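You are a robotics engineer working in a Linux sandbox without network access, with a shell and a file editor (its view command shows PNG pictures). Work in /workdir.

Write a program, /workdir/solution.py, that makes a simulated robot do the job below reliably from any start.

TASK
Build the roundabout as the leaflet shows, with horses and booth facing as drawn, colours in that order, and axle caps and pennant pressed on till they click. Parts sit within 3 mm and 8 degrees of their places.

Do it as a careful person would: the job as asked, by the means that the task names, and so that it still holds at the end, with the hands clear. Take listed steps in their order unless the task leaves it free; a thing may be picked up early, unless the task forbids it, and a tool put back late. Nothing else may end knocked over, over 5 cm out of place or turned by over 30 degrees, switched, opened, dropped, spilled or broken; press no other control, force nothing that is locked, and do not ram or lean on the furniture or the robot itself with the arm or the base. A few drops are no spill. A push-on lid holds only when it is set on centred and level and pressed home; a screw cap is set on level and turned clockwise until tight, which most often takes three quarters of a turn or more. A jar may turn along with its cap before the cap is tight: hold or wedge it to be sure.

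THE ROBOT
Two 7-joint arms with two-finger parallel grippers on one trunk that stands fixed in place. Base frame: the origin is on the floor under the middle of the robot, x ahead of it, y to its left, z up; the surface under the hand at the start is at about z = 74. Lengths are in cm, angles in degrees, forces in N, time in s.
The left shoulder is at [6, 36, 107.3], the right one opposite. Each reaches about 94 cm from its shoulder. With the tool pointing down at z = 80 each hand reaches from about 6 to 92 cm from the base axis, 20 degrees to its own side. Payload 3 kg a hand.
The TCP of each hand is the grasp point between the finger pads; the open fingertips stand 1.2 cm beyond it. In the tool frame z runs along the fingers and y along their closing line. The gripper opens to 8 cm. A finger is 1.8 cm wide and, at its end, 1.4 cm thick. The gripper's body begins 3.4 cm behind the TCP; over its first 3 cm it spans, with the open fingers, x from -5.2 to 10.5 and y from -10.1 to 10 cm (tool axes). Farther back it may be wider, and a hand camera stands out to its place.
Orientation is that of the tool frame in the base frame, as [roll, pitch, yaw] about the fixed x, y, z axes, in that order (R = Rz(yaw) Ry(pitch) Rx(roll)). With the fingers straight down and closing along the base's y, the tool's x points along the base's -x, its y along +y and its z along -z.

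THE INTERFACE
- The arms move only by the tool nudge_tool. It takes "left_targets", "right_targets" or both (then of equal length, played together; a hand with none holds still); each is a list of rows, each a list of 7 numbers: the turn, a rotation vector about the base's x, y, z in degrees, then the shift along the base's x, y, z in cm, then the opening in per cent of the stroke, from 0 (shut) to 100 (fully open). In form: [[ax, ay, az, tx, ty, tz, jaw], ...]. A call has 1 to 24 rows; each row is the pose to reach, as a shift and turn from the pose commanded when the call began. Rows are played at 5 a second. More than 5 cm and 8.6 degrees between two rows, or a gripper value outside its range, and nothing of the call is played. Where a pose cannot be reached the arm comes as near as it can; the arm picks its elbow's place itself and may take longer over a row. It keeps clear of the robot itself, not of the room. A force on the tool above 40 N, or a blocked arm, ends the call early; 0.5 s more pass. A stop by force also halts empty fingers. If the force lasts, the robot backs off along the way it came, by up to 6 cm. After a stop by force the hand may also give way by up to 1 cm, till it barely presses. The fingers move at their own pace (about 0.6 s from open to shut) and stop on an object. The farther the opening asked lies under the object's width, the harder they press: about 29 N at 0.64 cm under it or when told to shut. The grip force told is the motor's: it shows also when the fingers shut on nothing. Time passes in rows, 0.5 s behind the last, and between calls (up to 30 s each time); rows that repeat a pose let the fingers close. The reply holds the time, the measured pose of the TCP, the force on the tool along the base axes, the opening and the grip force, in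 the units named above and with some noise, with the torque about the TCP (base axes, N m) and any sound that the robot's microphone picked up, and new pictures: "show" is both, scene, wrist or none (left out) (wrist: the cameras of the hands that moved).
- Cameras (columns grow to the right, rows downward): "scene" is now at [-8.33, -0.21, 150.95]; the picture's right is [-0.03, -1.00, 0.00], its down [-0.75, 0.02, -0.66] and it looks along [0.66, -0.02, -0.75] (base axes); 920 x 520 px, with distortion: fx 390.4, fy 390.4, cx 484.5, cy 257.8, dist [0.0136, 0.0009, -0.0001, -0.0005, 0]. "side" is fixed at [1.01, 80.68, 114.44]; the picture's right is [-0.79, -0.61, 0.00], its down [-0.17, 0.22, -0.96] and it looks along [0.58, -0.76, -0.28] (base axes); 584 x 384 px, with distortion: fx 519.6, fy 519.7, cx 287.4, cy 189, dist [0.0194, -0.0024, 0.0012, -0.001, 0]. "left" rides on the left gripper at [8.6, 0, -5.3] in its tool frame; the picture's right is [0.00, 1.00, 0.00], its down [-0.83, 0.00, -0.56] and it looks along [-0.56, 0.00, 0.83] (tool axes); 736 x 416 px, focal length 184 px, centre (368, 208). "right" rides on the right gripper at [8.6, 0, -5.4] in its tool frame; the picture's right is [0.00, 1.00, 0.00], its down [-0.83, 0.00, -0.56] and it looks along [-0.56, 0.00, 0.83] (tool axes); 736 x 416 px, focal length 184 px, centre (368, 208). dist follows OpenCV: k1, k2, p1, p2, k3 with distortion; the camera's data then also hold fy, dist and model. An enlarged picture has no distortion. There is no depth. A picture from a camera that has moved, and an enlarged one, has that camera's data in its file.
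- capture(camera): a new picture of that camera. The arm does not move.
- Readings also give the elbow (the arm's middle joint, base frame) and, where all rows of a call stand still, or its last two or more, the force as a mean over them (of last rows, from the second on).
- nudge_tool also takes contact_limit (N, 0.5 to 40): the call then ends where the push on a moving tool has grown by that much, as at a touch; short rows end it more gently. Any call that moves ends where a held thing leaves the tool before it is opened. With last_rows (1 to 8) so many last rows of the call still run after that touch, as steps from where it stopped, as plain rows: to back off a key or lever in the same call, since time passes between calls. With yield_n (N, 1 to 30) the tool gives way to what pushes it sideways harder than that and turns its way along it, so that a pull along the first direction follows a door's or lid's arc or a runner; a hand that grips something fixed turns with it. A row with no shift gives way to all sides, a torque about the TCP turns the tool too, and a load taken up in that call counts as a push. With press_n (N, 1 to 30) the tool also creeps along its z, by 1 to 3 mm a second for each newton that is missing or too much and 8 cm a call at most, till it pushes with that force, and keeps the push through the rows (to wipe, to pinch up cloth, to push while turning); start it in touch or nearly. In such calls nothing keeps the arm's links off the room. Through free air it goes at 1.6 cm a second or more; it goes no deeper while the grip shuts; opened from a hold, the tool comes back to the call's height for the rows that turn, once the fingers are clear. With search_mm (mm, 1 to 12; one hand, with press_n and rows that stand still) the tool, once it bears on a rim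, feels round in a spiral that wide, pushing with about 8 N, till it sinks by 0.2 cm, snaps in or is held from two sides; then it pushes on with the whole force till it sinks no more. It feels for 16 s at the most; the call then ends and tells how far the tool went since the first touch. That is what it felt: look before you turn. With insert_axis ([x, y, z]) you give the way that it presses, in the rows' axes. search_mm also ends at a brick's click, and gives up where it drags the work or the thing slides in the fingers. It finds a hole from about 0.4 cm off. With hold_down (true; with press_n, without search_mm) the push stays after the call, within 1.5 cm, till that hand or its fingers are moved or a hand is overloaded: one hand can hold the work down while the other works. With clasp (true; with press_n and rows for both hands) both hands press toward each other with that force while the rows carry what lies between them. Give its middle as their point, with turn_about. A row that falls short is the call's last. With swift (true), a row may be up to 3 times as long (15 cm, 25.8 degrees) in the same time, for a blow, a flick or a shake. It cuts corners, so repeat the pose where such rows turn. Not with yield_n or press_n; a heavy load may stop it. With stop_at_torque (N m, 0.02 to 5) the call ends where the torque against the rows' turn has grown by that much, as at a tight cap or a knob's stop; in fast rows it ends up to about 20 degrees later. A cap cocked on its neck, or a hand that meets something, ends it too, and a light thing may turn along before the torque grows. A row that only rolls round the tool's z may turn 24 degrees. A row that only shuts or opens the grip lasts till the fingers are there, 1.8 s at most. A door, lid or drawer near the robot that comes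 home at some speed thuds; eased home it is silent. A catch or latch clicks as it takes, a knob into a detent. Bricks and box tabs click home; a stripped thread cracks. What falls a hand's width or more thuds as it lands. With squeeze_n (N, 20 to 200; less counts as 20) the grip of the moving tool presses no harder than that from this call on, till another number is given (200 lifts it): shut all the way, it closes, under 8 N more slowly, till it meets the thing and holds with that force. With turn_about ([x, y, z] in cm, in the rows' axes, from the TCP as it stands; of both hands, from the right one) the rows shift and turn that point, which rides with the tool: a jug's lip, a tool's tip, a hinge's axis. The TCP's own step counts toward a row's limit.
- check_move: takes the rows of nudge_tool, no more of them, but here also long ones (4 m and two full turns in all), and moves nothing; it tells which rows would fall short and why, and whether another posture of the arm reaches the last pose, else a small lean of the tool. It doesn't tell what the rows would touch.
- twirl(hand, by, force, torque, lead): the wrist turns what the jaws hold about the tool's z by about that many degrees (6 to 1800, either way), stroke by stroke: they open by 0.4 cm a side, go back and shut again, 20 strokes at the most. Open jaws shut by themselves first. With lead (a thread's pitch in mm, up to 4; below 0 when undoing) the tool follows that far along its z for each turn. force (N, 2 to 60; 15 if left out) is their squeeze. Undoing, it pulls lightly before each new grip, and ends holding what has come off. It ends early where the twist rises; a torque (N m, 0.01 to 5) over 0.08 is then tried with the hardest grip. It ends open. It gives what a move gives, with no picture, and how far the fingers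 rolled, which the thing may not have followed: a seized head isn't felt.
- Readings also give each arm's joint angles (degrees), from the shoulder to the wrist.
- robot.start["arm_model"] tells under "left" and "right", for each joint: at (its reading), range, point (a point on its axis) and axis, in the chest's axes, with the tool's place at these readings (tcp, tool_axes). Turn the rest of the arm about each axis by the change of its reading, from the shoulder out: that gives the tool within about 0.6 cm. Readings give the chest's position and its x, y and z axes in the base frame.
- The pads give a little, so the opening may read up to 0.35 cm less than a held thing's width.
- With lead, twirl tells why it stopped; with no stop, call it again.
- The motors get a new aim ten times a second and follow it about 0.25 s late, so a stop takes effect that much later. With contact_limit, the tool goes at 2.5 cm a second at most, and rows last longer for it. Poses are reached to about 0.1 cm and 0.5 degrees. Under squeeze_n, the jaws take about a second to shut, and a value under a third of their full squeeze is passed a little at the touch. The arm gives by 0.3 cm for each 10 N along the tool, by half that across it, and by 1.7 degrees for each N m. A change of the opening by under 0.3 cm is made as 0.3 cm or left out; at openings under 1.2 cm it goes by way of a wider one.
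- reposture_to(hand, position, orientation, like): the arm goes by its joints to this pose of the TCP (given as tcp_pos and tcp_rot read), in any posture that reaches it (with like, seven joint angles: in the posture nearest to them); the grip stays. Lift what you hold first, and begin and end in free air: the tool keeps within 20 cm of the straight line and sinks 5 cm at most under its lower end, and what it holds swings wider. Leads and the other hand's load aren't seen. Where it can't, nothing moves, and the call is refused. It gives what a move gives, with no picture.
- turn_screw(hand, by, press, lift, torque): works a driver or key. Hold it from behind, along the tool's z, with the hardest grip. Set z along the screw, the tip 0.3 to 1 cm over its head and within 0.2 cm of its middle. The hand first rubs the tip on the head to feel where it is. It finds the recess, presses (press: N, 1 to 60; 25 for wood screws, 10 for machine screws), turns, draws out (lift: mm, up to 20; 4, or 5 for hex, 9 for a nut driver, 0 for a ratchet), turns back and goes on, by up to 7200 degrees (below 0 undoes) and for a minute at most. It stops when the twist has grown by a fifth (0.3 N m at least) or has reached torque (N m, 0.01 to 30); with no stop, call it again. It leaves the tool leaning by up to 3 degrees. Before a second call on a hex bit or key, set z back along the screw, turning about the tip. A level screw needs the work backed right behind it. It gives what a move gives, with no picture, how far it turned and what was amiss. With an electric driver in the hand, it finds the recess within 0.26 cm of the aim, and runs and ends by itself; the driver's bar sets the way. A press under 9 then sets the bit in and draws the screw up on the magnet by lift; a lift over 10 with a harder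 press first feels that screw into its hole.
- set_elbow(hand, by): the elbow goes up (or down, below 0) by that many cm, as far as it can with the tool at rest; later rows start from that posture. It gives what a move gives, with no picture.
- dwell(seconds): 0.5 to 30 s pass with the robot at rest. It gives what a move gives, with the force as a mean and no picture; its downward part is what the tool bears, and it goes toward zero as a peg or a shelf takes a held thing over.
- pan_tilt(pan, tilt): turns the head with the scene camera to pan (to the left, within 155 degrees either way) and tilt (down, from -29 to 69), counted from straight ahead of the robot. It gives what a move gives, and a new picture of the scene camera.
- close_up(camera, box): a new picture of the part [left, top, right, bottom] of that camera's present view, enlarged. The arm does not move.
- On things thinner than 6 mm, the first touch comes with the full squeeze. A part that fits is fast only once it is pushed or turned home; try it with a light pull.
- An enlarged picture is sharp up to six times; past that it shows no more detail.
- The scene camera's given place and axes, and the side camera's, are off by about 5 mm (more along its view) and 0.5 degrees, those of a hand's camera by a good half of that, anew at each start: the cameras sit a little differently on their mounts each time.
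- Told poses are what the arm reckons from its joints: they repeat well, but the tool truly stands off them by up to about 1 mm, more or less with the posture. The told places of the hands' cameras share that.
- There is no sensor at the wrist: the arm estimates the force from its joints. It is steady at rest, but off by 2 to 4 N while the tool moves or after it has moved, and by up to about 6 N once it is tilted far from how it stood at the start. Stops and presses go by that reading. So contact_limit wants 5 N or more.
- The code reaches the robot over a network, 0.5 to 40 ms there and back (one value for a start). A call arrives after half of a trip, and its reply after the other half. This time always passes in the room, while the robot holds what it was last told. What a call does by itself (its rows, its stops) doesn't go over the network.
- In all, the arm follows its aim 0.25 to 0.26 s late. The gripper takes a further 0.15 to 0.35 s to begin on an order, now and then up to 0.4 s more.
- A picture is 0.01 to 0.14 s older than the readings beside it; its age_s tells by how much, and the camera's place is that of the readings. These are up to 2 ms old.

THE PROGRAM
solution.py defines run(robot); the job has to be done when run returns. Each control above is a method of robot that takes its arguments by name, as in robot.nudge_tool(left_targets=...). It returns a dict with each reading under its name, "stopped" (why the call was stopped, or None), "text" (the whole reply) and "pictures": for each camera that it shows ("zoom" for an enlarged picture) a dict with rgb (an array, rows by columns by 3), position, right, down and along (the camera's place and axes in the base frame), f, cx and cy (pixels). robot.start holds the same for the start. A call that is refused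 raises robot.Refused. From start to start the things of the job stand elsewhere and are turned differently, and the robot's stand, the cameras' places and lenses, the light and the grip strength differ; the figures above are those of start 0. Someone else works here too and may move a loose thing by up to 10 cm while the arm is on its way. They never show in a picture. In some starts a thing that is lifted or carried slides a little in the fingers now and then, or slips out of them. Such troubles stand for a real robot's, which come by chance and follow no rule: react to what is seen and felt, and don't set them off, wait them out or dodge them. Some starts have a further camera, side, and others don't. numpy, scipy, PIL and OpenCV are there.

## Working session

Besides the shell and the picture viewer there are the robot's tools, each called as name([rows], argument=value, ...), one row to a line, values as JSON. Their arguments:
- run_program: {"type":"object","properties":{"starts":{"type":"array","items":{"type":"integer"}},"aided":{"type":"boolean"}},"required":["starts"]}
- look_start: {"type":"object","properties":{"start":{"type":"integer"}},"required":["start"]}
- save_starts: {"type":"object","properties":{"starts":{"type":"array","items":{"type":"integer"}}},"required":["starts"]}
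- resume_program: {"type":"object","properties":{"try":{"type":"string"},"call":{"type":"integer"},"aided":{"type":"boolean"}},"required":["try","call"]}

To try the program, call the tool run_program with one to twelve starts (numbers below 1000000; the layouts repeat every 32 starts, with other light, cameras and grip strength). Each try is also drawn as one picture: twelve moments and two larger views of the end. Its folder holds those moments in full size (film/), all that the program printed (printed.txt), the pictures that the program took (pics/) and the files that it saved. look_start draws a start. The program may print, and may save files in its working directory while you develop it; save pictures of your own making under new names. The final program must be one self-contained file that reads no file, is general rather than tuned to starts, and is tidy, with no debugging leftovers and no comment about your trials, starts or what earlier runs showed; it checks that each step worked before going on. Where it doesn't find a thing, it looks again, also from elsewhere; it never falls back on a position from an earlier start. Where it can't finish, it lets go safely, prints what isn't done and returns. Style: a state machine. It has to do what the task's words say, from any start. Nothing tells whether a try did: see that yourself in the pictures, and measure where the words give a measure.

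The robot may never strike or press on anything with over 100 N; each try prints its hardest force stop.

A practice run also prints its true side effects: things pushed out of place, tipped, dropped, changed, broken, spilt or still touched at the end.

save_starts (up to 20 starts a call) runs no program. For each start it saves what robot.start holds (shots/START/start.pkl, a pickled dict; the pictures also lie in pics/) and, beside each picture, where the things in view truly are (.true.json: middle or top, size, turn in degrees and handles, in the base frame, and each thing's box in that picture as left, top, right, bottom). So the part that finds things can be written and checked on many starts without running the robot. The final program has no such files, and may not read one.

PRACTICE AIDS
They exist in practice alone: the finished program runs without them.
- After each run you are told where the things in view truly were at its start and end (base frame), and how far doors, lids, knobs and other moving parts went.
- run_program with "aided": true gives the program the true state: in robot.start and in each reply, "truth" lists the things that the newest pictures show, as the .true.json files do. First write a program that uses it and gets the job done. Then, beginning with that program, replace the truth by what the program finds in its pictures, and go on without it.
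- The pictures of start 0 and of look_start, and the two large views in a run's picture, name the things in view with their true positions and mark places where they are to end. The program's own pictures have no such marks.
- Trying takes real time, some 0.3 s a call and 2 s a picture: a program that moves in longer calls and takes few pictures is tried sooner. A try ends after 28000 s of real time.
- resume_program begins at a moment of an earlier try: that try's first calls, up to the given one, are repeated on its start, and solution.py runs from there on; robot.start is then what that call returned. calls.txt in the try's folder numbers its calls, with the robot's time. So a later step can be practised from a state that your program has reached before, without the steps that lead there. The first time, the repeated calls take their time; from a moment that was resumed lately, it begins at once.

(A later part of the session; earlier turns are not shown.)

```bash
cd /workdir/dev; cat src/e_find.py
```

```text
# ---------------------------------------------------------------------------------------------
# Finding parts
# ---------------------------------------------------------------------------------------------

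SEARCH_SCALE = 13.0     # pixels to the centimetre at which a search is made
SURE, LIKELY, CLEAR_LEAD = 0.75, 0.55, 0.04
UPRIGHT_SPREAD = (0.3, 0.3, 0.03, 0.0, 0.0, 8.0)
LYING_SPREAD = (0.3, 0.3, 0.05, 4.0, 4.0, 8.0)
FIRM_SPREAD = (0.025, 0.05, 0.025, 0.5, 0.5, 0.7)
SLID_SPREAD = (0.15, 0.05, 0.15, 1.0, 6.0, 4.0)


@dataclass(eq=False)
class Thing:
    kind: Kind
    pose: np.ndarray
    score: float = 1.0
    faced: bool = False     # whether a close view has told its front from its back

    @property
    def middle(self):
        return carry(self.pose, self.kind.mesh.middle)

    @property
    def item(self):
        return self.kind.mesh, self.pose


def likeness(mesh, where, view):
    """How well the picture bears out a mesh at a pose, from 0 to 1."""
    small = view.reduced(24.0 / view.scale(carry(where, mesh.middle)))
    return 0.65 * support(mesh, where, small, 3.0) + 0.35 * colour_match(mesh, where, small)


def settle(kind, guesses, view, reach):
    """The part that fits the picture best within a reach (cm) of one of the guessed poses."""
    small = view.reduced(SEARCH_SCALE / view.scale(carry(guesses[0], kind.mesh.middle)))
    found = sorted((search(kind.mesh, guess, small, reach) for guess in guesses), key=lambda hit: -hit[0])
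    things = []
    for score, where in found[:3]:
        if score > 0.85 * found[0][0]:
            spread = np.array(UPRIGHT_SPREAD if tilt(where) < 5 else LYING_SPREAD)
            where = refine(kind.mesh, where, [small], spread, 0.25, 3.0)
            if small is not view:
                where = refine(kind.mesh, where, [view], spread * (1, 1, 0.3, 1, 1, 1), 0.06)
            things.append(Thing(kind, where, likeness(kind.mesh, where, view)))
    return max(things, key=lambda thing: thing.score, default=Thing(kind, guesses[0], 0.0))


def resting(kind, rest, spot, level):
    """The poses that look different for a part in one of its rests, with its middle over a spot."""
    period = kind.period if tilt(rest) % 179 < 5 else 360
    rest = shift(*spot[:2] - carry(rest, kind.mesh.middle)[:2], level) @ rest
    return [spun(rest, spin, spot) for spin in np.arange(0, period or 1, 20 if kind.mesh.radius < 3 else period / 8)]


def flagged(thing, view):
    """The thing; a standing pennant is turned so that its flag covers the teal in a view."""
    if thing.kind is not PENNANT or tilt(thing.pose) > 20:
        return thing
    teal = view.colours[TEAL] - 0.4
    where = thing.pose
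    for spins in (range(0, 360, 10), range(-8, 9, 2)):
        where = max((where @ turn(Z, spin) for spin in spins),
                    key=lambda trial: teal[silhouette(view, [(PENNANT.mesh, trial)], TEAL) > 0].sum())
    return replace(thing, pose=where, faced=True)


def relocate(thing, view, reach):
    """The thing as a closer view shows it, within a reach (cm) of where it was believed to be.
    Where it fits poorly as it was believed to lie, its other rests are tried."""
    kind = thing.kind

    def best(*angles):
        return settle(kind, [spun(thing.pose, angle, thing.middle) for angle in angles], view, reach)

    if kind.period != 360 and tilt(thing.pose) % 160 < 20:
        seen = replace(best(0), faced=True)
    else:
        kept, flipped = best(0, -20, 20), best(180, 160, 200)
        lead = kept.score - flipped.score
        seen = replace(flipped if lead < -CLEAR_LEAD else kept, faced=thing.faced or abs(lead) > CLEAR_LEAD)
    if seen.score > SURE:
        return seen
    level = carry(thing.pose, kind.mesh.vertices)[:, 2].min()
    other = settle(kind, [guess for rest in kind.rests for guess in resting(kind, rest, thing.middle, level)],
                   view, reach + 0.7)
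    return other if other.score > max(seen.score + 2 * CLEAR_LEAD, LIKELY + 0.1) else seen


def refit(thing, view):
    """A held thing as a view shows it. The fingers centre it, but it can slide and turn between them."""
    mesh, back = thing.kind.mesh, inverse(view.tool)
    local = copy.copy(view)
    local.camera = back @ view.camera

    def best(guesses, spread, error):
        poses = [view.tool @ refine(mesh, guess, [local], spread, error) for guess in guesses]
        return max((replace(thing, pose=where, score=likeness(mesh, where, view)) for where in poses),
                   key=lambda fit: fit.score)

    def variants(fit, slides, swings, spins):
        held = back @ fit.pose
        return ([shift(*slide) @ turn(Y, swing) @ held for slide in slides for swing in swings]
                + [held @ turn(Z, spin) for spin in spins])

    firm = best(variants(thing, np.outer((0, -0.06, 0.06), Y), [0], []), FIRM_SPREAD, 0.08)
    moved = length(firm.middle - thing.middle) > 0.1
    if firm.score > max(SURE, thing.score - 0.06) and not moved:
        return firm
    slid = best(variants(thing, np.outer((0, 0.3, 0.7), back[:3, :3] @ -Z), (0, -10, 10, -22, 22), (-20, -10, 10, 20)),
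                SLID_SPREAD, 0.25)
    slid = best(variants(slid, np.outer((0, -0.25, 0.25), unit(local.camera[:3, 3])), (0, -4, 4), (-8, 8)),
                SLID_SPREAD, 0.1)
    return slid if slid.score > firm.score + (0.01 if moved else 0.07) else firm


def track(items, screens, view, spread):
    """The small motion of the first of some items, which move as one, that fits them to a view,
    and how well the clearest of them then fits."""
    origin, back = items[0][1], inverse(view.camera)
    tracks = [(item[0], view.behind([other for other in items + screens if other is not item]),
               lambda step, local=inverse(origin) @ item[1]: back @ nudged(origin, step) @ local) for item in items]
    reaches = np.geomspace(np.clip(0.35 * view.scale(origin[:3, 3]), 4, 40), 2, 6)
    step = align(tracks, spread, reaches, spacing=8.0)
    return step, max(support(mesh, view.camera @ place(step), own) for mesh, own, place in tracks)


def blobs(view, colour, ignored=False):
    """The middles and sizes (pixels) of the patches of a colour; of grey, the dark spots."""
    if colour == GREY:
        light = view.shades[..., 1]
        mask = (cv2.morphologyEx(light, cv2.MORPH_BLACKHAT, np.ones((15, 15))) > 0.25)
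        mask &= view.colours[GREY] > 0.4
    else:
        mask = view.colours[colour] > 0.5
        mask = cv2.morphologyEx(mask.astype(np.uint8), cv2.MORPH_CLOSE, np.ones((3, 3)))
    _, _, stats, middles = cv2.connectedComponentsWithStats(np.uint8(mask > ignored))
    return [(middle, area) for middle, area in zip(middles[1:], stats[1:, cv2.CC_STAT_AREA]) if area >= 8]


def silhouette(view, items, colour=None):
    """The pixels that meshes at their poses cover, or those to which they give a colour."""
    mask, back = np.zeros(view.rgb.shape[:2], np.uint8), inverse(view.camera)
    for mesh, where in sorted(items, key=lambda item: item[1][2, 3]):
        a, b, c = local = carry(back @ where, mesh.triangles).transpose(1, 0, 2)
        shown = (local[..., 2] > 0.5).all(0) & ((np.cross(b - a, c - a) * a).sum(1) < 0)
        for corners, own in zip(view.pixels(local).transpose(1, 0, 2)[shown], mesh.colours[shown]):
            cv2.fillConvexPoly(mask, np.round(corners).astype(np.int32), int(colour in (None, own)))
    return mask


def guesses_at(kind, rests, view, pixel, area, floor):
    """The poses on a floor of heights that would give such a patch of the part's colour."""
    guesses, levels = [], TABLE_HEIGHT + np.arange(0, MAST_HEIGHT, 0.1)
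    for rest in rests:
        spots = view.on_level(pixel, levels[:, None] + carry(rest, kind.mesh.middle)[2])
        for spot in spots[np.abs(floor[cells(spots)] - levels) <= 0.05]:
            if kind.patch_size[0] <= np.sqrt(area) / view.scale(spot) <= kind.patch_size[1]:
                guesses += resting(kind, rest, spot, floor[cells(spot)])
    return guesses


def detect(view, wanted, known):
    """The parts of the wanted kinds (a list, with repeats) that a view shows besides the known items.

    The patches of each colour are tried, where many parts are wanted at first only for standing
    ones. What is left of them is tried again, and last for parts that lie on the known items."""
    sure, tried, done = [], [], set()
    free = cv2.erode(np.uint8(bare_table(view)), disc(1)) | silhouette(view, known)
    table = np.full(MAP_SHAPE, TABLE_HEIGHT)
    tops = np.maximum(cv2.morphologyEx(relief(known, 0.15, 0), cv2.MORPH_OPEN, disc(0.8 / CELL)), table)
    for lying, floor in ((False, table), (False, table), (True, table), (True, tops)):
        for kind in dict.fromkeys(wanted):
            if wanted.count(kind) == sum(thing.kind is kind for thing in sure):
                continue
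            rests = kind.rests if lying or kind is PENNANT or len(wanted) < 5 else kind.rests[:1]
            taken = silhouette(view, known, kind.colour if floor is tops else None)
            taken = cv2.dilate(taken | silhouette(view, [thing.item for thing in sure]), disc(1 + (floor is tops)))
            for pixel, area in blobs(view, kind.colour, taken):
                guesses = guesses_at(kind, rests, view, pixel, area, floor)
                trial = (kind, len(guesses), *pixel)
                if guesses and trial not in done and stands_free(kind, guesses[0], view, free):
                    done.add(trial)
                    thing = settle(kind, guesses, view, 0.7 + 0.25 * kind.mesh.radius)
                    tried += [thing] * bool(view.shows(view.project(carry(thing.pose, kind.mesh.vertices))).all())
        sure = [thing for thing in best_of(tried, wanted) if thing.score > SURE]
    return best_of(tried, wanted)


def stands_free(kind, where, view, free):
    """Whether there is some free ground around a part, unlike one on a leaflet or another kit."""
    ring = [(x, y, where[2, 3]) for x, y in circle(kind.mesh.radius + 1.0, where[:2, 3], 36)]
    return sample(free, view.project([ring])).mean() > 0.3


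def best_of(things, wanted):
    """The likeliest things that don't stand in each other's place, no more than are wanted."""
    chosen = []
    for thing in sorted(things, key=lambda thing: -thing.score):
        room = wanted.count(thing.kind) > sum(other.kind is thing.kind for other in chosen)
        if thing.score > LIKELY and room and not any(overlap(thing, other) for other in chosen):
            chosen.append(thing)
    return chosen


def overlap(one, other):
    radii = sorted(thing.kind.mesh.radius for thing in (one, other))
    return length((one.middle - other.middle)[:2]) < 0.7 * radii[1]


def find_base(view):
    """The base's pose from the largest purple patch in a picture, and how well it fits."""
    patches = blobs(view, PURPLE)
    if not patches:
        return None, 0.0
    level = TABLE_HEIGHT + PLATE_HEIGHT
    middle = view.on_level(max(patches, key=lambda patch: patch[1])[0], level)
    guesses = [shift(*middle) @ turn(Z, yaw) @ shift(*-BASE.middle[:2]) for yaw in range(0, 360, 5)]
    small = view.reduced(0.6 * SEARCH_SCALE / view.scale(middle))
    where = max((search(BASE, guess, small, 1.5) for guess in guesses), key=lambda hit: hit[0])[1]
    return fit_base([where, where @ shift(*BASE.middle[:2]) @ turn(Z, 180) @ shift(*-BASE.middle[:2])], view, 1.0)


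def fit_base(guesses, view, reach):
    """The base's pose in the frame that the view's camera is believed in, and how well it fits.

    A fit can catch on the wrong row of the plate's holes, so the rows next to it are tried too."""
    small = view.reduced(SEARCH_SCALE / view.scale(guesses[0][:3, 3]))

    def best(starts):
        poses = [refine(BASE, where, [small], (0.3, 0.3, 0.4, 0.7, 0.7, 2.0), 0.3) for where in starts]
        poses = [refine(BASE, where, [view], (0.3, 0.3, 0.3, 0.5, 0.5, 1.0), 0.1) for where in poses]
        return max(((where, support(BASE, where, view)) for where in poses), key=lambda fit: fit[1])

    hits = [sorted((search(BASE, raised(guess, rise), small, reach) for rise in np.linspace(-1.2, 1.2, 7)),
                   key=lambda hit: -hit[0]) for guess in guesses]
    where, score = best([where for some in hits for _, where in some[:2]])
    if score > 0.85:
        return where, score
    return best([where @ shift(HOLE_PITCH * x, HOLE_PITCH * y) for x in (-1, 0, 1) for y in (-1, 0, 1)])


def calibrate(views, base):
    """From a hand camera's pictures of the base: the step that corrects the camera's mount, and
    the base's pose as that arm reckons it. The arm may also be off a little in each picture."""
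    fits = [fit_base([base], view, 2.5) for view in views]
    views, seen = ([entry for entry, (_, score) in zip(entries, fits) if score > SURE]
                   for entries in (views, [where for where, _ in fits]))
    if len(views) < 3:
        return None
    spread = np.concatenate([[0.4] * 3, [0.5] * 3, (1, 1, 0.1, 0.05, 0.05, 2), [0.02] * 3 * len(views)])

    def placer(index):
        return lambda values: inverse(shift(*values[12 + 3 * index:][:3]) @ views[index].camera
                                      @ nudged(np.eye(4), values[:6])) @ nudged(base, values[6:12])

    def misses(values):
        return np.concatenate([values / spread] + [
            difference(placer(index)(values), inverse(view.camera) @ where) / np.repeat((0.005, 0.05), 3)
            for index, (view, where) in enumerate(zip(views, seen))])

    values = least_squares(misses, np.zeros(len(spread))).x
    values = align([(BASE, view, placer(index)) for index, view in enumerate(views)], spread, (3, 2, 2), values)
    return values[:6], nudged(base, values[6:12])
```

```bash
cd /workdir/dev; cat src/f_arm.py src/g_relief.py
```

```text
# ---------------------------------------------------------------------------------------------
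# Arms
# ---------------------------------------------------------------------------------------------

STROKE = 8.0
FINGERS_DOWN = turn(Y, 180)


def hand_pose(position, yaw=0.0, lean=0.0):
    """Fingers down, the camera looking toward the yaw; a lean over zero lowers the camera."""
    return shift(*position) @ turn(Z, yaw) @ turn(Y, -lean) @ FINGERS_DOWN


def hand_yaw(tool):
    return heading(tool[:3, 1]) - 90.0


class Kinematics:
    """The arm's joints as robot.start tells them; works on many postures at once."""

    def __init__(self, start, side):
        model = start["arm_model"][side]
        chest = pose(np.array(start["chest axes"]).T, start["chest position"])
        self.points = carry(chest, model["point"])
        self.axes = unit(np.array(model["axis"]) @ chest[:3, :3].T)
        self.tool = chest @ pose(np.array(model["tool_axes"]).T, model["tcp"])
        self.told, self.limits = np.array(model["at"]), np.array(model["range"])
        self.shoulder = self.points[0]
        self.sense = np.sign(self.axes[0, 2])

    def forward(self, joints):
        """The tool's pose, and a point and the axis of each joint."""
        frame = np.tile(np.eye(4), (len(joints), 1, 1))
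        points, axes = [], []
        for point, axis, angle in zip(self.points, self.axes, np.radians(joints - self.told).T):
            points.append(frame[:, :3, :3] @ point + frame[:, :3, 3])
            axes.append(frame[:, :3, :3] @ axis)
            step = np.tile(np.eye(4), (len(joints), 1, 1))
            step[:, :3, :3] = Rotation.from_rotvec(angle[:, None] * axis).as_matrix()
            step[:, :3, 3] = point - step[:, :3, :3] @ point
            frame = frame @ step
        return frame @ self.tool, np.stack(points, 1), np.stack(axes, 1)

    def bearing(self, position):
        return heading((np.asarray(position) - self.shoulder).T)

    def wrist_turn(self, tool):
        """The hand's yaw, counted on the branch that the last joint's range allows."""
        middle = self.bearing(tool[:3, 3]) - self.sense * self.limits[6].mean()
        return middle + wrapped(hand_yaw(tool) - middle)

    def seed(self, tool):
        """The plain posture, elbow up, from which a pose is sought."""
        bearing = self.bearing(tool[:3, 3] - WRIST_LENGTH * tool[:3, 2])
        swing = self.sense * bearing / 2
        return [swing, 15, swing, 115, 0, 45, self.sense * (bearing - self.wrist_turn(tool))]

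    def links(self, joints):
        """The middles of balls that fill the wrist, the elbow and the forearm with its inward bulge."""
        _, points, axes = self.forward(joints)
        elbow, wrist, hand = points[:, 3], points[:, 5], points[:, 6]
        back = axes[:, 4] * np.sign(((elbow - wrist) * axes[:, 4]).sum(1, keepdims=True))
        return np.stack([hand, (hand + wrist) / 2, elbow - 4.5 * axes[:, 3], elbow + 4.5 * axes[:, 3],
                         *(wrist + along * back for along in range(0, 36, 5)),
                         *(wrist + along * back + 6.5 * self.sense * axes[:, 5] for along in (0, 6, 12))], 1)

    def solve(self, tools, seeds=None, rounds=14):
        """Joint angles for the poses, and by how much each pose is missed."""
        tools = np.array(tools)
        joints = np.array([self.seed(tool) for tool in tools] if seeds is None else seeds, float)
        for _ in range(rounds):
            reached, points, axes = self.forward(joints)
            spin = Rotation.from_matrix(tools[:, :3, :3] @ reached[:, :3, :3].transpose(0, 2, 1))
            miss = np.concatenate([tools[:, :3, 3] - reached[:, :3, 3], 20 * spin.as_rotvec()], 1)
            slopes = np.concatenate([np.cross(axes, reached[:, None, :3, 3] - points), 20 * axes], 2)
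            gram = slopes.transpose(0, 2, 1) @ slopes + 2.0 * np.eye(6)
            step = np.degrees(slopes @ np.linalg.solve(gram, miss[..., None]))[..., 0]
            joints += step / np.maximum(1, np.abs(step).max(1, keepdims=True) / 20)
        return joints, length(miss)


WRIST_LENGTH, STRAIGHT_ELBOW = 20.7, 27.0


class Slipped(Exception):
    """What a hand held has left its fingers."""


class Arm:
    """One arm with its gripper and its hand camera."""

    def __init__(self, robot, side):
        self.robot, self.side = robot, side
        self.kinematics = Kinematics(robot.start, side)
        self.jaw, self.clicked = STROKE, False
        self.offset = np.eye(4)     # from the base frame as this arm reckons it to the common one
        self.park = hand_pose((40, 33 * np.sign(self.kinematics.shoulder[1]), 122))
        self.read(robot.start)
        self.aim = self.tool        # the pose that the motors were last given
        self.free_moves = 0         # since a stop last left that pose in doubt
        self.mount = inverse(self.tool) @ told_camera(robot.start["pictures"][side])
        self.table_hue = None

    def read(self, reply):
        side = self.side
        spin = Rotation.from_euler("xyz", reply[f"{side}_tcp_rot"], degrees=True)
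        self.tool = self.offset @ pose(spin.as_matrix(), reply[f"{side}_tcp_pos"])
        self.joints = np.array(reply[f"{side}_joint angles"])
        self.opening = reply[f"{side}_opening"]
        self.force = np.array(reply[f"{side}_force"])
        self.stopped = reply["stopped"]
        self.clicked |= any(word in (reply.get("heard") or "") for word in ("snap", "click"))
        if self.stopped:
            self.aim, self.free_moves = self.tool, 0
            if "left the tool" in self.stopped:
                raise Slipped

    def rows(self, tools):
        return {f"{self.side}_targets": [[*map(float, np.roll(difference(self.aim, tool), 3)), 100 * self.jaw / STROKE]
                                         for tool in tools]}

    def reaches(self, tool):
        """Whether the robot finds that the arm can go straight to a pose."""
        return "every row is in reach" in self.robot.check_move(**self.rows([tool]))["text"]

    def swing(self, tool, joints):
        """Goes by the joints to a pose in a given posture; tells whether it got there."""
        angles = Rotation.from_matrix(tool[:3, :3]).as_euler("xyz", degrees=True)
        try:
            self.read(self.robot.reposture_to(hand=self.side, position=(inverse(self.offset) @ tool)[:3, 3].tolist(),
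                                              orientation=angles.tolist(), like=joints.tolist()))
        except self.robot.Refused:
            return False
        arrived = not self.stopped and distance(tool, self.tool) < 0.3
        self.aim = tool if arrived else self.tool
        return arrived

    def grip(self, jaw):
        self.move(self.aim, jaw=jaw, rest=4)

    @property
    def fingers(self):
        return [(FINGER, self.tool @ where) for where in finger_poses(self.opening)]

    def move(self, tool, jaw=None, stride=4.5, rest=1, **options):
        """Goes straight to a pose and rests there for some rows; tells whether it got there."""
        self.jaw = self.jaw if jaw is None else float(np.clip(jaw, 0, STROKE))
        step = difference(self.aim, tool)
        count = int(np.ceil(max(length(step[:3]) / stride, length(step[3:]) / 8.0, 1e-3)))
        way = [nudged(self.aim, step * index / count) for index in range(1, count + 1)] + [tool] * rest
        while way:
            batch, way = way[:24], way[24:]
            self.read(self.robot.nudge_tool(**self.rows(batch), **options))
            if self.stopped or "press_n" in options or distance(batch[-1], self.tool) > 0.4:
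                self.aim, self.free_moves = self.tool, 0
                return False
            self.aim = batch[-1]
        self.free_moves += 1
        self.aim = nudged(tool, difference(tool, self.tool) / min(self.free_moves, 4))
        return True

    def look(self, points=None, margin=0.0):
        """A picture of the hand camera, enlarged so that it just shows the points."""
        if points is None:
            picture = self.robot.capture(camera=self.side)["pictures"][self.side]
        else:
            whole = View(self.robot.start["pictures"][self.side], self.tool @ self.mount)
            box = zoom_box(whole, points, margin)
            picture = self.robot.close_up(camera=self.side, box=box)["pictures"]["zoom"]
        return View(picture, self.tool @ self.mount, self.table_hue, self.tool)


def zoom_box(view, points, margin):
    """The part of a view, of the view's own shape, that holds the points and a margin (cm)."""
    local = carry(inverse(view.camera), np.reshape(points, (-1, 3)))
    pixels, border = view.pixels(local), margin * view.focal / np.maximum(local[:, 2:], 1)
    low, high = (np.clip(edge, 0, view.size) for edge in ((pixels - border).min(0), (pixels + border).max(0)))
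    half = view.size / 2 * np.clip(((high - low) / view.size).max(), 1 / 6, 1)
    middle = np.clip((low + high) / 2, half, view.size - half)
    return [int(round(edge)) for edge in (*(middle - half), *(middle + half))]


# ---------------------------------------------------------------------------------------------
# What stands in the hands' way: maps of heights over the table's plan
# ---------------------------------------------------------------------------------------------

CELL, MAP_CORNER, MAP_SHAPE = 0.1, np.array([10.0, -80.0]), np.array([1100, 1500])
WALL_HEIGHT, LEAFLET_HEIGHT = 300.0, 28.0
LINK_RADIUS = 6.5


def cells(points):
    index = ((points[..., :2] - MAP_CORNER) / CELL).astype(int)
    return np.clip(index[..., 0], 0, MAP_SHAPE[0] - 1), np.clip(index[..., 1], 0, MAP_SHAPE[1] - 1)


def disc(radius):
    return cv2.getStructuringElement(cv2.MORPH_ELLIPSE, (2 * round(radius) + 1,) * 2)


def relief(items, margin, headroom):
    """The heights of meshes at their poses, widened and raised by margins."""
    heights = np.zeros(MAP_SHAPE, np.float32)
    for mesh, where in items:
        points = carry(where, mesh.points(0.12))
        np.maximum.at(heights, cells(points), points[:, 2].astype(np.float32))
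    return cv2.dilate(heights, disc(margin / CELL)) + np.float32(headroom)


def overhang(heights, poses, points):
    """By how much each pose has to rise so that the points, fixed in it, clear the heights."""
    points, rises = points.astype(np.float32), [np.zeros(0)]
    poses = np.array(poses, np.float32).reshape(-1, 4, 4)
    for first in range(0, len(poses), 200):
        some = poses[first:first + 200]
        placed = points @ some[:, :3, :3].transpose(0, 2, 1) + some[:, None, :3, 3]
        rises.append((heights[cells(placed)] - placed[..., 2]).max(1))
    return np.concatenate(rises)


class Skyline:
    """Heights, widened so that a travelling hand and its arm keep well clear of them."""

    def __init__(self, heights):
        things = np.where(heights < WALL_HEIGHT, np.maximum(heights, TABLE_HEIGHT), TABLE_HEIGHT)
        self.hand = np.maximum(cv2.dilate(things, disc(1.5 / CELL)) + 1, heights)
        coarse = heights.reshape(MAP_SHAPE[0] // 10, 10, -1, 10).max((1, 3))
        ball = LINK_RADIUS ** 2 - np.add.outer(*[(10 * CELL * np.arange(-7, 8)) ** 2] * 2)
        self.arm = grey_dilation(coarse, footprint=ball > 0, structure=np.sqrt(np.abs(ball)))

    def touches(self, links):
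        rows, columns = cells(links)
        return self.arm[rows // 10, columns // 10] >= links[..., 2]


def bare_table(view):
    """The pixels that show nothing but the table."""
    light = view.shades[..., 1]
    plain = cv2.blur(length(view.hues - np.float32(view.table_hue)), (3, 3)) < 0.11
    small = [cv2.resize(image, None, fx=0.1, fy=0.1, interpolation=cv2.INTER_AREA)
             for image in (light * plain, plain.astype(np.float32))]
    total, count = (cv2.GaussianBlur(image, (0, 0), 4.0) for image in small)
    usual = cv2.resize(total / (count + 1e-6), tuple(view.size))
    plain &= (light > usual - 0.4) & (light < usual + 0.25)
    plain = cv2.morphologyEx(plain.astype(np.uint8), cv2.MORPH_OPEN, disc(2))
    _, labels, stats, _ = cv2.connectedComponentsWithStats(plain, connectivity=4)
    return labels == 1 + stats[1:, cv2.CC_STAT_AREA].argmax()


def clutter(view, known):
    """The heights of what the head sees on the table besides the known pixels, and of the wall.

    Each such thing is taken to rise from its near edge as a leaflet does, and to keep under the
    line of sight to its far edge."""
    step = 4 * CELL
    xs, ys = (corner + step * (np.arange(count // 4) + 0.5) for corner, count in zip(MAP_CORNER, MAP_SHAPE))
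    pixels = view.project(np.stack(np.broadcast_arrays(xs[:, None], ys, TABLE_HEIGHT), -1))
    seen = view.shows(pixels, 4)
    bare = (sample((bare_table(view) | known).astype(np.float32), pixels) > 0.5) & seen
    bare = cv2.morphologyEx(bare.astype(np.uint8), cv2.MORPH_CLOSE, np.ones((2, 2))) > 0
    near = np.maximum.accumulate(np.where(bare, xs[:, None], -np.inf))
    far = np.minimum.accumulate(np.where(bare, xs[:, None], np.inf)[::-1])[::-1]
    heights = np.minimum(1.5 + 1.8 * (xs[:, None] - near), 1.5 + 1.2 * (far - xs[:, None]))
    heights = np.where(bare, 0, np.where(np.isinf(near), -TABLE_HEIGHT, np.minimum(heights, LEAFLET_HEIGHT)))
    heights = cv2.morphologyEx(heights.astype(np.float32), cv2.MORPH_CLOSE, np.ones((1, 11)))
    table = np.flatnonzero(bare.sum(0) * step > 8)
    heights[:, :table[0] + 2], heights[:, table[-1]:] = WALL_HEIGHT, heights[:, table[-1], None]
    return TABLE_HEIGHT + cv2.resize(heights, tuple(MAP_SHAPE[::-1]), interpolation=cv2.INTER_NEAREST)
```

```bash
cd /workdir/dev; cat src/h_plan.py
```

```text
# ---------------------------------------------------------------------------------------------
# The hand's shape, in the tool frame
# ---------------------------------------------------------------------------------------------

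PAD_HALF_WIDTH, FINGERTIP = 0.875, 1.2
SIDE = turn(Z, 90) @ FRONT
FINGER = Mesh(prism([(0, -0.55), (1.17, -2.3), (1.17, -3.65), (2.57, -3.65), (2.57, -2.3), (1.45, -0.3),
                     (1.45, FINGERTIP), (0, FINGERTIP)], -PAD_HALF_WIDTH, PAD_HALF_WIDTH, GREY, SIDE))
HAND = [Mesh(prism([(-3.16, -10.5), (3.16, -10.5), (3.16, -9.5), (1.72, -3.65), (-1.72, -3.65), (-3.16, -9.5)],
                   -10.2, 10.2, GREY, FRONT)),
        Mesh(prism(rectangle(1.65, 1.5, at=(-3.65, 0)), -8.1, -4.3, GREY)),
        Mesh(prism([(3.0, -9.4), (8.4, -7.4), (8.2, -6.6), (2.8, -8.6)], -0.4, 0.4, GREY, FRONT)),
        Mesh(prism(rectangle(1.3, 1.3), -1.3, 1.3, GREY, shift(9.3, 0, -6.4) @ turn(Y, -34)))]
WRIST = Mesh(prism(circle(4.6), -26.0, -10.0, GREY))


def finger_poses(opening):
    return [turn(Z, spin) @ shift(y=opening / 2) for spin in (0, 180)]


@functools.cache
def hand_points(opening, spacing=0.4):
    fingers = [carry(where, FINGER.points(spacing / 2)) for where in finger_poses(opening)]
    return np.concatenate([*fingers, *(mesh.points(spacing) for mesh in HAND), WRIST.points(2.5 * spacing)])


# ---------------------------------------------------------------------------------------------
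# Planning: which hand takes a part, how it holds it and where it lets go
# ---------------------------------------------------------------------------------------------

GAP = 0.35                      # between a part and each opened finger
LOWEST_LEAN, HIGHEST_LEAN = -46.0, 31.0
LEANS = (LOWEST_LEAN, -38.0, -29.0, -20.0, -10.0, 0.0, 10.0, 20.0, HIGHEST_LEAN, 37.0)
INSETS = (0.28, 0.4, 0.55, 0.75)    # how far inside the pads' lower edges a part is pinched
HOVER = 0.5                     # between a part and the tip of its pin while it is lined up
DETOUR_COST = 6.0


@dataclass
class Grips:
    """Ways to hold a part: the tool's pose in the part's frame, the pinch's width and skew, a cost."""
    tools: np.ndarray
    widths: np.ndarray
    skews: np.ndarray
    costs: np.ndarray

    @classmethod
    def of(cls, rows):
        tools, *others = zip(*rows) if rows else [()] * 4
        return cls(np.reshape(tools, (-1, 4, 4)), *map(np.array, others))

    def __getitem__(self, which):
        return Grips(self.tools[which], self.widths[which], self.skews[which], self.costs[which])

    def best(self, count, extra=0.0):
        """The cheapest ones, if any, after some further costs."""
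        costs = self.costs + extra
        order = np.argsort(costs)[:count]
        return replace(self, costs=costs)[order[np.isfinite(costs[order])]]


def span(width, skew):
    """The room that a part takes up between fingers that come down on it askew."""
    return width + np.abs(skew) / 18


def closings(thing, pinch):
    """The directions in which the fingers can close on a pinch."""
    axes = thing.pose[:3, :3]
    if pinch.closing is None and tilt(thing.pose) % 170 < 10:
        return [axes @ (*polar(1, angle), 0) for angle in range(0, 360, 15)]
    closing = unit(np.cross(axes[:, 2], Z)) if pinch.closing is None else axes @ pinch.closing
    return [closing, -closing]


def grips_of(thing):
    found = []
    for pinch in thing.kind.pinches:
        for closing in closings(thing, pinch):
            roll = np.degrees(np.arcsin(np.clip(closing[2], -1, 1)))
            if abs(roll) < 30:
                frame = (inverse(thing.pose) @ shift(*carry(thing.pose, pinch.point))
                         @ turn(Z, heading(closing) - 90) @ turn(X, roll))
                found += [(frame @ hold, pinch.width, pinch.skew, cost + pinch.cost + abs(roll) / 8)
                          for hold, cost in holds()]
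    return Grips.of(found)


@functools.cache
def holds():
    """The tool's poses about a pinched point, each with a cost."""
    return [(hand_pose((0, 0, 0), 0, lean)
             @ shift(-np.clip(0.016 * lean, inset - PAD_HALF_WIDTH, PAD_HALF_WIDTH - inset), 0, inset - FINGERTIP),
             ((lean + 12) / 40) ** 2 + 8 * (0.75 - inset) ** 2)
            for lean in LEANS for inset in INSETS]


def lean_of(tool):
    """How far a tool is leant about its closing line."""
    level = unit(np.cross(tool[:3, 1], Z))
    return np.degrees(np.arctan2(tool[:3, 2] @ level, -tool[2, 2]))


def set_down(mesh, grip, stance):
    """The tool's pose that lays a part on the floor as near to a stance as the hand can lean, and
    the angle that is left for it to settle by. A higher grip leaves the camera more room to lean."""
    wanted = stance @ grip
    lean = np.clip(lean_of(wanted), LOWEST_LEAN, HIGHEST_LEAN + 4.5 * max(wanted[2, 3] - 1.5, 0))
    tool = hand_pose(wanted[:3, 3], hand_yaw(wanted), lean)
    low = carry(tool @ inverse(grip), mesh.vertices)[:, 2].min()
    return shift(z=0.04 - low) @ tool, abs(lean_of(wanted) - lean)


@dataclass
class Plan:
    arm: Arm
    thing: Thing
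    seat: Seat
    grip: np.ndarray        # the tool's pose in the part's frame
    width: float
    skew: float
    frame: np.ndarray       # the pose of its seat, or None if it is only set down on the table
    stance: np.ndarray      # the part's pose when it is let go, in that frame or else the robot's
    cost: float

    @property
    def seated(self):
        return self.frame is not None

    @property
    def pick(self):
        return spun(self.thing.pose, self.skew, self.thing.middle) @ self.grip

    @property
    def place(self):
        return (self.frame if self.seated else np.eye(4)) @ self.stance @ self.grip

    @property
    def over(self):
        """The tool's pose in which the part is lined up before it is lowered."""
        if not self.seated:
            return raised(self.place, 1.5)
        rise = self.seat.entry + HOVER - self.seat.pose[2, 3] - self.stance[2, 3]
        return self.frame @ raised(self.stance, rise) @ self.grip


def strain(arm, tools, skyline):
    """A cost of each pose for an arm that keeps over a skyline; infinite where it can't be taken."""
    kinematics = arm.kinematics
    joints, miss = kinematics.solve(tools)
    room = np.minimum(joints - kinematics.limits[:, 0], kinematics.limits[:, 1] - joints)
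    room[:, 3] = np.minimum(room[:, 3], joints[:, 3] - STRAIGHT_ELBOW)
    clear = ~skyline.touches(kinematics.links(joints)).any(1)
    across = np.maximum(-tools[:, 1, 3] * np.sign(kinematics.shoulder[1]), 0)
    costs = 3 * (np.maximum(1 - room / 30, 0) ** 2).sum(1) + (across / 25) ** 2
    return np.where((miss < 0.3) & (room.min(1) > 5) & clear, costs, np.inf)


class Planner:
    """Weighs the ways to move one part to a seat or, with no seat, out of the way."""

    def __init__(self, site, thing, seat):
        self.site, self.thing, self.seat = site, thing, seat
        loose = [other.item for other in site.loose if other is not thing]
        near = np.maximum(relief(loose, 0.4, 0.3), cv2.dilate(site.clutter, disc(0.6 / CELL)))
        self.tight = np.maximum.reduce([near, relief(site.assembly(), 0.2, 0.12),
                                        np.full(MAP_SHAPE, TABLE_HEIGHT + 0.12, np.float32)])
        self.roomy = cv2.dilate(self.tight, disc(0.4 / CELL))
        self.skyline = site.skyline(thing)

    def weigh(self, arms, tools, widths, fall=0.0, heights=None):
        """For each arm a cost of each pose of the opened hand, and how far each pose has to rise."""
        shape = tools.shape[:-2]
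        tools, widths = tools.reshape(-1, 4, 4), np.broadcast_to(widths, shape).ravel()
        keys = np.column_stack([(tools[:, :3].reshape(-1, 12) + 0.00123).round(2), widths])
        _, first, back = np.unique(keys, axis=0, return_index=True, return_inverse=True)
        tools, widths = tools[first], widths[first]
        rises, cramped = np.zeros((2, len(tools)))
        for width in set(widths):
            which, points = np.flatnonzero(widths == width), hand_points(width + 2 * GAP)
            rises[which] = np.maximum(overhang(self.tight if heights is None else heights, tools[which], points), 0)
            which = which[rises[which] <= fall]
            cramped[which] = overhang(self.roomy, tools[which], points) > rises[which] + 0.01
        clear = np.flatnonzero(rises <= fall)
        tools[:, 2, 3] += rises
        costs = {arm: np.full(len(tools), np.inf) for arm in arms}
        for arm in arms if len(clear) else ():
            costs[arm][clear] = strain(arm, tools[clear], self.skyline) + (2 * rises + cramped)[clear]
        return {arm: cost[back].reshape(shape) for arm, cost in costs.items()}, rises[back].reshape(shape)

    def picks(self, arms):
        """For each arm the grips with which it can take the part where it lies."""
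        thing, grips = self.thing, grips_of(self.thing)
        heights = np.maximum(self.tight, relief([thing.item], 0.12, 0.06))
        turned = {skew: spun(thing.pose, skew, thing.middle) for skew in set(grips.skews)}
        tools = np.reshape([turned[skew] for skew in grips.skews], (-1, 4, 4)) @ grips.tools
        costs, _ = self.weigh(arms, tools, span(grips.widths, grips.skews), heights=heights)
        return {arm: grips.best(2000, costs[arm]) for arm in arms}

    def to_seat(self, arm, grips):
        """The plans that bring the part straight to its seat."""
        seat, frame = self.seat, self.site.where(self.seat)
        stances = np.array([turn(Z, spin) for spin in range(0, 360, seat.kind.period or 15)])
        grips = grips[grips.tools[:, 2, 2] < -0.6]
        costs, rises = self.weigh([arm], frame @ stances @ grips.tools[:, None], grips.widths[:, None], seat.fall)
        return self.plans(arm, grips, frame, np.broadcast_to(stances, (*rises.shape, 4, 4)), rises, costs[arm])

    def settling(self, grips, stance):
        """The best of the grips by which the part can be set down in a stance. What is upside
        down is turned as far as the hand can."""
        kind = self.thing.kind
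        limit = 108 if tilt(self.thing.pose) - tilt(stance) > 135 else kind.stands
        angles = np.array([set_down(kind.mesh, grip, stance)[1] for grip in grips.tools])
        return grips.best(16, np.where(angles > limit, np.inf, angles / 4))

    def to_table(self, arm, grips, stance, onward):
        """The plans that set the part down on a free spot, given the costs onward from each."""
        grips = self.settling(grips, stance)
        if not len(grips.costs) or not len(self.spots):
            return []
        mesh = self.thing.kind.mesh
        tools = self.spots @ np.array([set_down(mesh, grip, stance)[0] for grip in grips.tools])[:, None]
        costs, rises = self.weigh([arm], tools, grips.widths[:, None], fall=0.9)
        stances = tools @ np.linalg.inv(grips.tools)[:, None]
        return self.plans(arm, grips, None, stances, rises, costs[arm] + DETOUR_COST + onward)

    def plans(self, arm, grips, frame, stances, rises, costs):
        costs = costs + grips.costs[:, None]
        best = [np.unravel_index(index, costs.shape) for index in np.argsort(costs, axis=None)[:400]]
        return [Plan(arm, self.thing, self.seat, grips.tools[at[0]], grips.widths[at[0]], grips.skews[at[0]],
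                     frame, raised(stances[at], rises[at]), costs[at]) for at in best if np.isfinite(costs[at])]

    def spots(self):
        """Upright poses on free spots of the table that both arms reach."""
        free = (self.site.clutter > 0) & (self.tight < TABLE_HEIGHT + 0.2)
        room = cv2.distanceTransform(free.astype(np.uint8), cv2.DIST_L2, 5) * CELL - self.thing.kind.mesh.radius
        grid = np.array(list(itertools.product(np.arange(38.0, 66), np.arange(-30.0, 30))))
        room = np.minimum(room[cells(grid)], 7.0)
        chosen = {np.argmax(room - 0.15 * length(grid - ideal)) for ideal in ((48, -14), (48, 0), (48, 14))}
        return np.array([shift(*grid[index], TABLE_HEIGHT) @ turn(Z, spin)
                         for index in sorted(chosen) if room[index] > 2.0 for spin in range(0, 360, 30)])

    def onward(self, stance, useful):
        """From each free spot, the least cost of taking the part by one of each arm's useful grips."""
        best = np.full(len(self.spots), np.inf)
        for arm, grips in useful.items():
            if len(grips.costs) and len(self.spots):
                costs, _ = self.weigh([arm], self.spots[:, None] @ stance @ grips.tools, grips.widths)
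                best = np.minimum(best, (costs[arm] + grips.costs).min(1))
        return best

    def options(self, picks=None):
        """The plans for the grips of each arm, the best first: to the seat, or else onto a free
        spot and upright, or else onto a free spot as the part lies."""
        kind, upright = self.thing.kind, np.eye(4)
        picks = picks or self.picks(self.site.arms)

        def tabled(stance, useful):
            onward = self.onward(stance, useful) if self.seat else 0.0
            return [plan for arm, grips in picks.items() for plan in self.to_table(arm, grips, stance, onward)]

        plans = [plan for arm, grips in picks.items() if self.seat for plan in self.to_seat(arm, grips)]
        if min((plan.cost for plan in plans), default=np.inf) > DETOUR_COST + 2:
            grips = grips_of(Thing(kind, upright))
            clearance = (hand_points(0.0) @ grips.tools[:, 2, :3].T).min(0) + grips.tools[:, 2, 3]
            grips = grips[(grips.skews == 0) & (clearance > 0.13)]
            seating = {arm: self.to_seat(arm, grips)[:40] for arm in self.site.arms if self.seat}
            plans += tabled(upright, {arm: Grips.of([(plan.grip, plan.width, 0, plan.cost) for plan in found])
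                                      for arm, found in seating.items()})
        if not plans and tilt(self.thing.pose) > 10:
            lying = shift(*-self.thing.middle[:2], 0) @ self.thing.pose
            lying = shift(z=-carry(lying, kind.mesh.vertices)[:, 2].min()) @ lying
            plans = tabled(lying, dict.fromkeys(self.site.arms, self.settling(grips_of(self.thing), upright)))
        return sorted(plans, key=lambda plan: plan.cost)


class Site:
    """What is known to be on the table."""

    def __init__(self, arms, base, clutter):
        self.arms, self.base, self.clutter = arms, base, clutter
        self.loose, self.fitted = [], {}

    def where(self, seat):
        if seat.on_deck:
            return self.fitted[DECK_SEAT].pose @ inverse(DECK_SEAT.pose) @ seat.pose
        return self.base @ seat.pose

    def assembly(self):
        return [(BASE, self.base)] + [thing.item for thing in self.fitted.values()]

    def items(self, but=None):
        """The meshes and poses of all that is known, but for one thing."""
        return [(BASE, self.base)] + [thing.item for thing in (*self.fitted.values(), *self.loose) if thing is not but]

    def skyline(self, but=None):
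        return Skyline(np.maximum(relief(self.items(but), 0, 0), self.clutter))

    def move_base(self, base):
        for thing in self.fitted.values():
            thing.pose = base @ inverse(self.base) @ thing.pose
        self.base = base

    def move_deck(self, deck):
        motion = deck @ inverse(self.fitted[DECK_SEAT].pose)
        for seat, thing in self.fitted.items():
            if seat.on_deck or seat is DECK_SEAT:
                thing.pose = motion @ thing.pose
```

```bash
cd /workdir/dev; sed -n 1,290p src/j_job.py
```

```text
# ---------------------------------------------------------------------------------------------
# The job
# ---------------------------------------------------------------------------------------------

class State(Enum):
    SURVEY = auto()
    CALIBRATE = auto()
    REHEARSE = auto()
    CHOOSE = auto()
    SEARCH = auto()
    APPROACH = auto()
    GRASP = auto()
    CARRY = auto()
    FIND_MODEL = auto()
    LOWER = auto()
    PRESS = auto()
    RELEASE = auto()
    CHECK = auto()
    RECOVER = auto()
    INSPECT = auto()
    RETREAT = auto()
    DONE = auto()


TOUCH, GUIDED = 6.0, (10.0, 14.0)   # N: at a touch; where a pin's chamfer guides a part, at first and later
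HEADROOM = 2.0          # that a travelling hand keeps over the heights
DITHER = [(0, 0), (0, 0), (0.12, 0), (-0.12, 0), (0, 0.1), (0, -0.1)]   # along and across the camera's view


def flight(arm, goal, lowest, hop, skyline, points):
    """The lowest clear way to a pose: where to rise to, and the poses and postures to swing
    through, in which no joint turns by more than a hop (degrees) from one to the next."""
    kinematics = arm.kinematics
    postures = np.array([arm.joints, kinematics.solve([goal])[0][0]])
    for level in np.arange(lowest, max(lowest, 118) + 1, 2.0):
        start, end = (raised(tool, max(level - tool[2, 3], 0)) for tool in (arm.aim, goal))
        postures, misses = kinematics.solve([start, end], postures, rounds=6)
        path = np.linspace(*postures, 40)
        touching = skyline.touches(kinematics.links(path))
        leaving = np.logical_and.accumulate(touching[:-1])
        if (misses.max() < 0.3 and touching.sum() == leaving.sum()
                and overhang(skyline.hand, kinematics.forward(path)[0], points).max() < -HEADROOM):
            hops = np.linspace(*postures, int(np.abs(postures[1] - postures[0]).max() / hop) + 2)[1:]
            return start, list(zip([*kinematics.forward(hops)[0][:-1], end], hops))
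    return None, []


def twist(thing, place):
    """By how much a thing is turned from the nearest of the ways in which it looks right in its place."""
    period = thing.kind.period
    return wrapped(heading((inverse(place) @ thing.pose)[:, 0]), period) if period else 0.0


def sits(thing, place):
    """Whether a thing is well within the tolerance of its place."""
    return length((thing.pose - place)[:3, 3]) < 0.25 and abs(twist(thing, place)) < 7


def on_table(where):
    """The level pose of the base that is nearest to a pose."""
    return shift(*where[:2, 3], TABLE_HEIGHT + PLATE_HEIGHT) @ turn(Z, heading(where[:, 0]))


class Job:
    """The state machine: each state is a method that returns the next state."""

    def __init__(self, robot):
        self.robot = robot
        self.arms = [Arm(robot, side) for side in ("left", "right")]
        self.site = self.head = self.head_fix = self.explained = None
        self.seat = self.plan = self.held = self.origin = self.last_seen = None
        self.errands, self.barred = [], []
        self.tries = collections.Counter()
        self.given_up = False

    def run(self):
        state = State.SURVEY
        while state is not State.DONE:
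            try:
                state = getattr(self, state.name.lower())()
            except Slipped:
                state = State.RECOVER
            except self.robot.Refused as refusal:
                state = State.DONE if self.exhausted("refusal", 2) else self.give_up(refusal)
        undone = [seat.kind.name for seat in SEATS if not self.site or seat not in self.site.fitted]
        print("Not fitted: " + ", ".join(undone) if undone else "The roundabout is built.")

    def give_up(self, reason):
        print("Giving up:", reason)
        self.given_up = True
        return self.replan(None) if self.held else State.RETREAT

    def exhausted(self, what, limit):
        """Counts a try at something for the present seat; tells whether there were too many."""
        self.tries[what, self.seat] += 1
        return self.tries[what, self.seat] > limit

    # Moving

    def body(self, arm):
        """Points on a hand and on what it holds, in the tool frame."""
        points = hand_points(round(max(arm.jaw, arm.opening), 1), 1.0)
        if self.held and arm is self.plan.arm:
            points = np.concatenate([points, carry(inverse(self.plan.grip), self.held.kind.mesh.points(0.6))])
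        return points

    def hovering(self, arm, tool, least=0.0):
        """The pose raised until the hand is over all that stands near."""
        return raised(tool, max(overhang(self.site.skyline(self.held).hand, [tool], self.body(arm))[0], least))

    def fly(self, arm, goal):
        """Takes a hand up, over all that is in the way, and down to a pose."""
        skyline, points = self.site.skyline(self.held), self.body(arm)
        low = min(arm.aim[2, 3], goal[2, 3])
        for lowest, hop in ((low, 130), (low, 45), (106, 45)):
            start, hops = flight(arm, goal, lowest, hop, skyline, points)
            if hops and arm.move(start, rest=0) and all(arm.swing(*hop) for hop in hops):
                return distance(arm.aim, goal) < 0.05 or arm.move(goal, stride=2.5)
        return False

    def travel(self, arm, goal):
        """Parks the other hand and brings this one to a pose, if need be by way of open space."""
        self.park([other for other in self.arms if other is not arm and goal is not arm.park])
        hub = (48, arm.park[1, 3] / 2, 100)
        return self.fly(arm, goal) or all(
            self.fly(arm, stop) for stop in (pose(arm.aim[:3, :3], hub), pose(goal[:3, :3], hub), goal))

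    def park(self, arms):
        for arm in arms:
            if distance(arm.tool, arm.park) > 1:
                self.travel(arm, arm.park)

    def visit(self, point, yaws):
        """Brings a hand over a point, its camera looking toward one of the yaws; gives its arm."""
        skyline, choices = self.site.skyline(), []
        for arm in self.arms:
            tools = np.array([self.hovering(arm, hand_pose(point, yaw, lean)) for yaw in yaws for lean in (0, -25, 25)])
            costs = (strain(arm, tools, skyline) + (tools[:, 2, 3] - point[2]) / 4 + 3 * (1 + tools[:, 2, 2])
                     + distance(arm.tool, tools[0]) / 40)
            choices += [(cost, arm, tool) for cost, tool in zip(costs, tools) if np.isfinite(cost)]
        choices.sort(key=lambda choice: choice[0])
        return next((arm for _, arm, tool in choices[:3] if self.travel(arm, tool)), None)

    # Looking

    def head_view(self):
        self.park(self.arms)
        view = scene_view(self.robot)
        view.camera = view.camera @ self.head_fix
        return view

    def look_at(self, arm, thing, margin):
        """An enlarged view of a thing, in which the fingers and all other things can hide it."""
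        view = arm.look(carry(thing.pose, thing.kind.mesh.vertices), margin)
        return view.behind(self.site.items(thing) + arm.fingers)

    def sight(self, arm, thing):
        """Measures where a loose thing lies, or forgets it if it is not there; tells which."""
        view = self.look_at(arm, thing, 1.5)
        seen = flagged(relocate(thing, view, 1.0), view)
        if seen.score < LIKELY:
            self.forget(thing)
        else:
            thing.pose, thing.score, thing.faced = seen.pose, seen.score, seen.faced
        return thing in self.site.loose

    def forget(self, thing):
        self.site.loose.remove(thing)
        self.last_seen = thing.middle

    def missing(self):
        """The kinds of the parts that are neither fitted nor known to lie somewhere."""
        wanted = collections.Counter(seat.kind for seat in SEATS if seat not in self.site.fitted)
        return list((wanted - collections.Counter(thing.kind for thing in self.site.loose)).elements())

    def find_parts(self, view):
        """Adds the missing parts that a view shows to what is known; they are then no longer clutter."""
        things = detect(view, self.missing(), self.site.items())
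        self.site.loose += things
        self.explained |= cv2.dilate(silhouette(self.head, [thing.item for thing in things]), disc(8)) > 0
        self.site.clutter = clutter(self.head, self.explained)

    def measure_grip(self):
        """Measures how the part sits in the fingers; tells whether it has slid."""
        plan, thing = self.plan, self.held
        arm, before = plan.arm, plan.grip
        thing.pose = arm.tool @ inverse(plan.grip)
        if arm.opening < 0.4 * min(pinch.width for pinch in thing.kind.pinches):
            raise Slipped
        view = self.look_at(arm, thing, 1.0)
        seen = refit(thing, view)
        thing.score = seen.score
        if seen.score > LIKELY:
            thing.pose, plan.grip = seen.pose, inverse(seen.pose) @ arm.tool
        return distance(before, plan.grip) > 0.25

    def measure_seat(self):
        """Finds the deck, or else the base with what is on its mast, and so the plan's seat;
        tells whether they are there."""
        plan, site = self.plan, self.site
        arm, seat, frame = plan.arm, plan.seat, site.where(plan.seat)
        if seat.on_deck:
            group, spread = [site.fitted[DECK_SEAT]], (0.1, 0.1, 0.07, 1.0, 1.0, 3.0)
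        else:
            group = [thing for other, thing in site.fitted.items() if other.on_mast]
            spread = (0.15, 0.15, 0.07, 0.2, 0.2, 0.7)
        items = [(BASE, site.base)] * (not seat.on_deck) + [thing.item for thing in group]
        screens = [thing.item for thing in (*site.fitted.values(), *site.loose) if thing not in group] + arm.fingers
        origin = items[0][1]
        view = arm.look([frame[:3, 3], plan.thing.middle, origin[:3, 3]], 5.5)
        step, score = track(items, screens, view, spread)
        if score < 0.3:
            return False
        plan.frame = nudged(origin, step) @ inverse(origin) @ frame
        if seat.on_deck:
            site.move_deck(nudged(origin, step))
        else:
            site.move_base(on_table(nudged(origin, step)))
        return True

    def peer_round(self):
        """Measures a seat that the held part hides from beside it, and comes back over it."""
        plan = self.plan
        arm = plan.arm
        aside = shift(*polar(-9, arm.kinematics.bearing(plan.over[:3, 3]))) @ plan.over
        return self.travel(arm, self.hovering(arm, aside)) and self.measure_seat() and self.travel(arm, plan.over)

    # Choosing

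    def adopt(self, plans):
        """Takes the best of the plans whose poses have not been found out of reach."""
        def allowed(plan):
            return not any(arm is plan.arm and min(distance(tool, plan.pick), distance(tool, plan.place)) < 2.5
                           for arm, tool in self.barred)

        plan = next(filter(allowed, sorted(plans, key=lambda plan: plan.cost)), None)
        self.plan = plan or self.plan
        return bool(plan)

    def replan(self, seat):
        """Finds a new way to a seat or a free spot for the held part; else it goes back where it lay."""
        plan = self.plan
        picks = {plan.arm: Grips.of([(plan.grip, plan.width, 0.0, 0.0)])}
        if not self.adopt(Planner(self.site, plan.thing, seat).options(picks)):
            self.plan = replace(plan, frame=None, stance=self.origin @ inverse(plan.grip))
        return State.CARRY

    def blockers(self, thing, seat):
        """One or two neighbours without which a hand could take a thing."""
        site = copy.copy(self.site)
        near = sorted((other for other in site.loose if other is not thing),
                      key=lambda other: length(other.middle - thing.middle) - other.kind.mesh.radius)[:4]
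        for group in [*itertools.combinations(near, 1), *itertools.combinations(near, 2)]:
            site.loose = [other for other in self.site.loose if other not in group]
            if Planner(site, thing, seat).options():
                return list(group)
        return []

    # States

    def survey(self):
        """Finds the base with the head camera."""
        if self.exhausted("survey", 4):
            return self.give_up("the cameras don't find the base")
        for arm in self.arms:
            arm.move(raised(arm.tool, max(108 - arm.tool[2, 3], 0)), rest=0)
            arm.move(arm.park)
        self.head = scene_view(self.robot)
        base, score = find_base(self.head)
        if score < 0.5:
            return State.SURVEY
        self.explained = cv2.dilate(silhouette(self.head, [(BASE, base)]), disc(8)) > 0
        self.head_fix = inverse(base) @ self.head.camera
        self.site = Site(self.arms, on_table(base), clutter(self.head, self.explained))
        return State.CALIBRATE

    def calibrate(self):
        """Finds how the three cameras sit from their views of the base, then finds the parts."""
        site, bases = self.site, []
        middle, plate = carry(site.base, BASE.middle * (1, 1, 0)), carry(site.base, BASE.vertices * (1, 1, 0))
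        for arm in self.arms:
            views, bearing = [], arm.kinematics.bearing(middle)
            over = middle + (*polar(-8, bearing), 17 + self.tries["survey", None])
            for yaw, lean in ((-75, 0), (0, 18), (75, 0), (0, -18)):
                self.travel(arm, hand_pose(over, bearing + yaw, lean))
                views.append(arm.look(plate, 0.5))
            arm.table_hue = np.median([view.commonest_hue([(BASE, site.base)]) for view in views], axis=0)
            for view in views:
```

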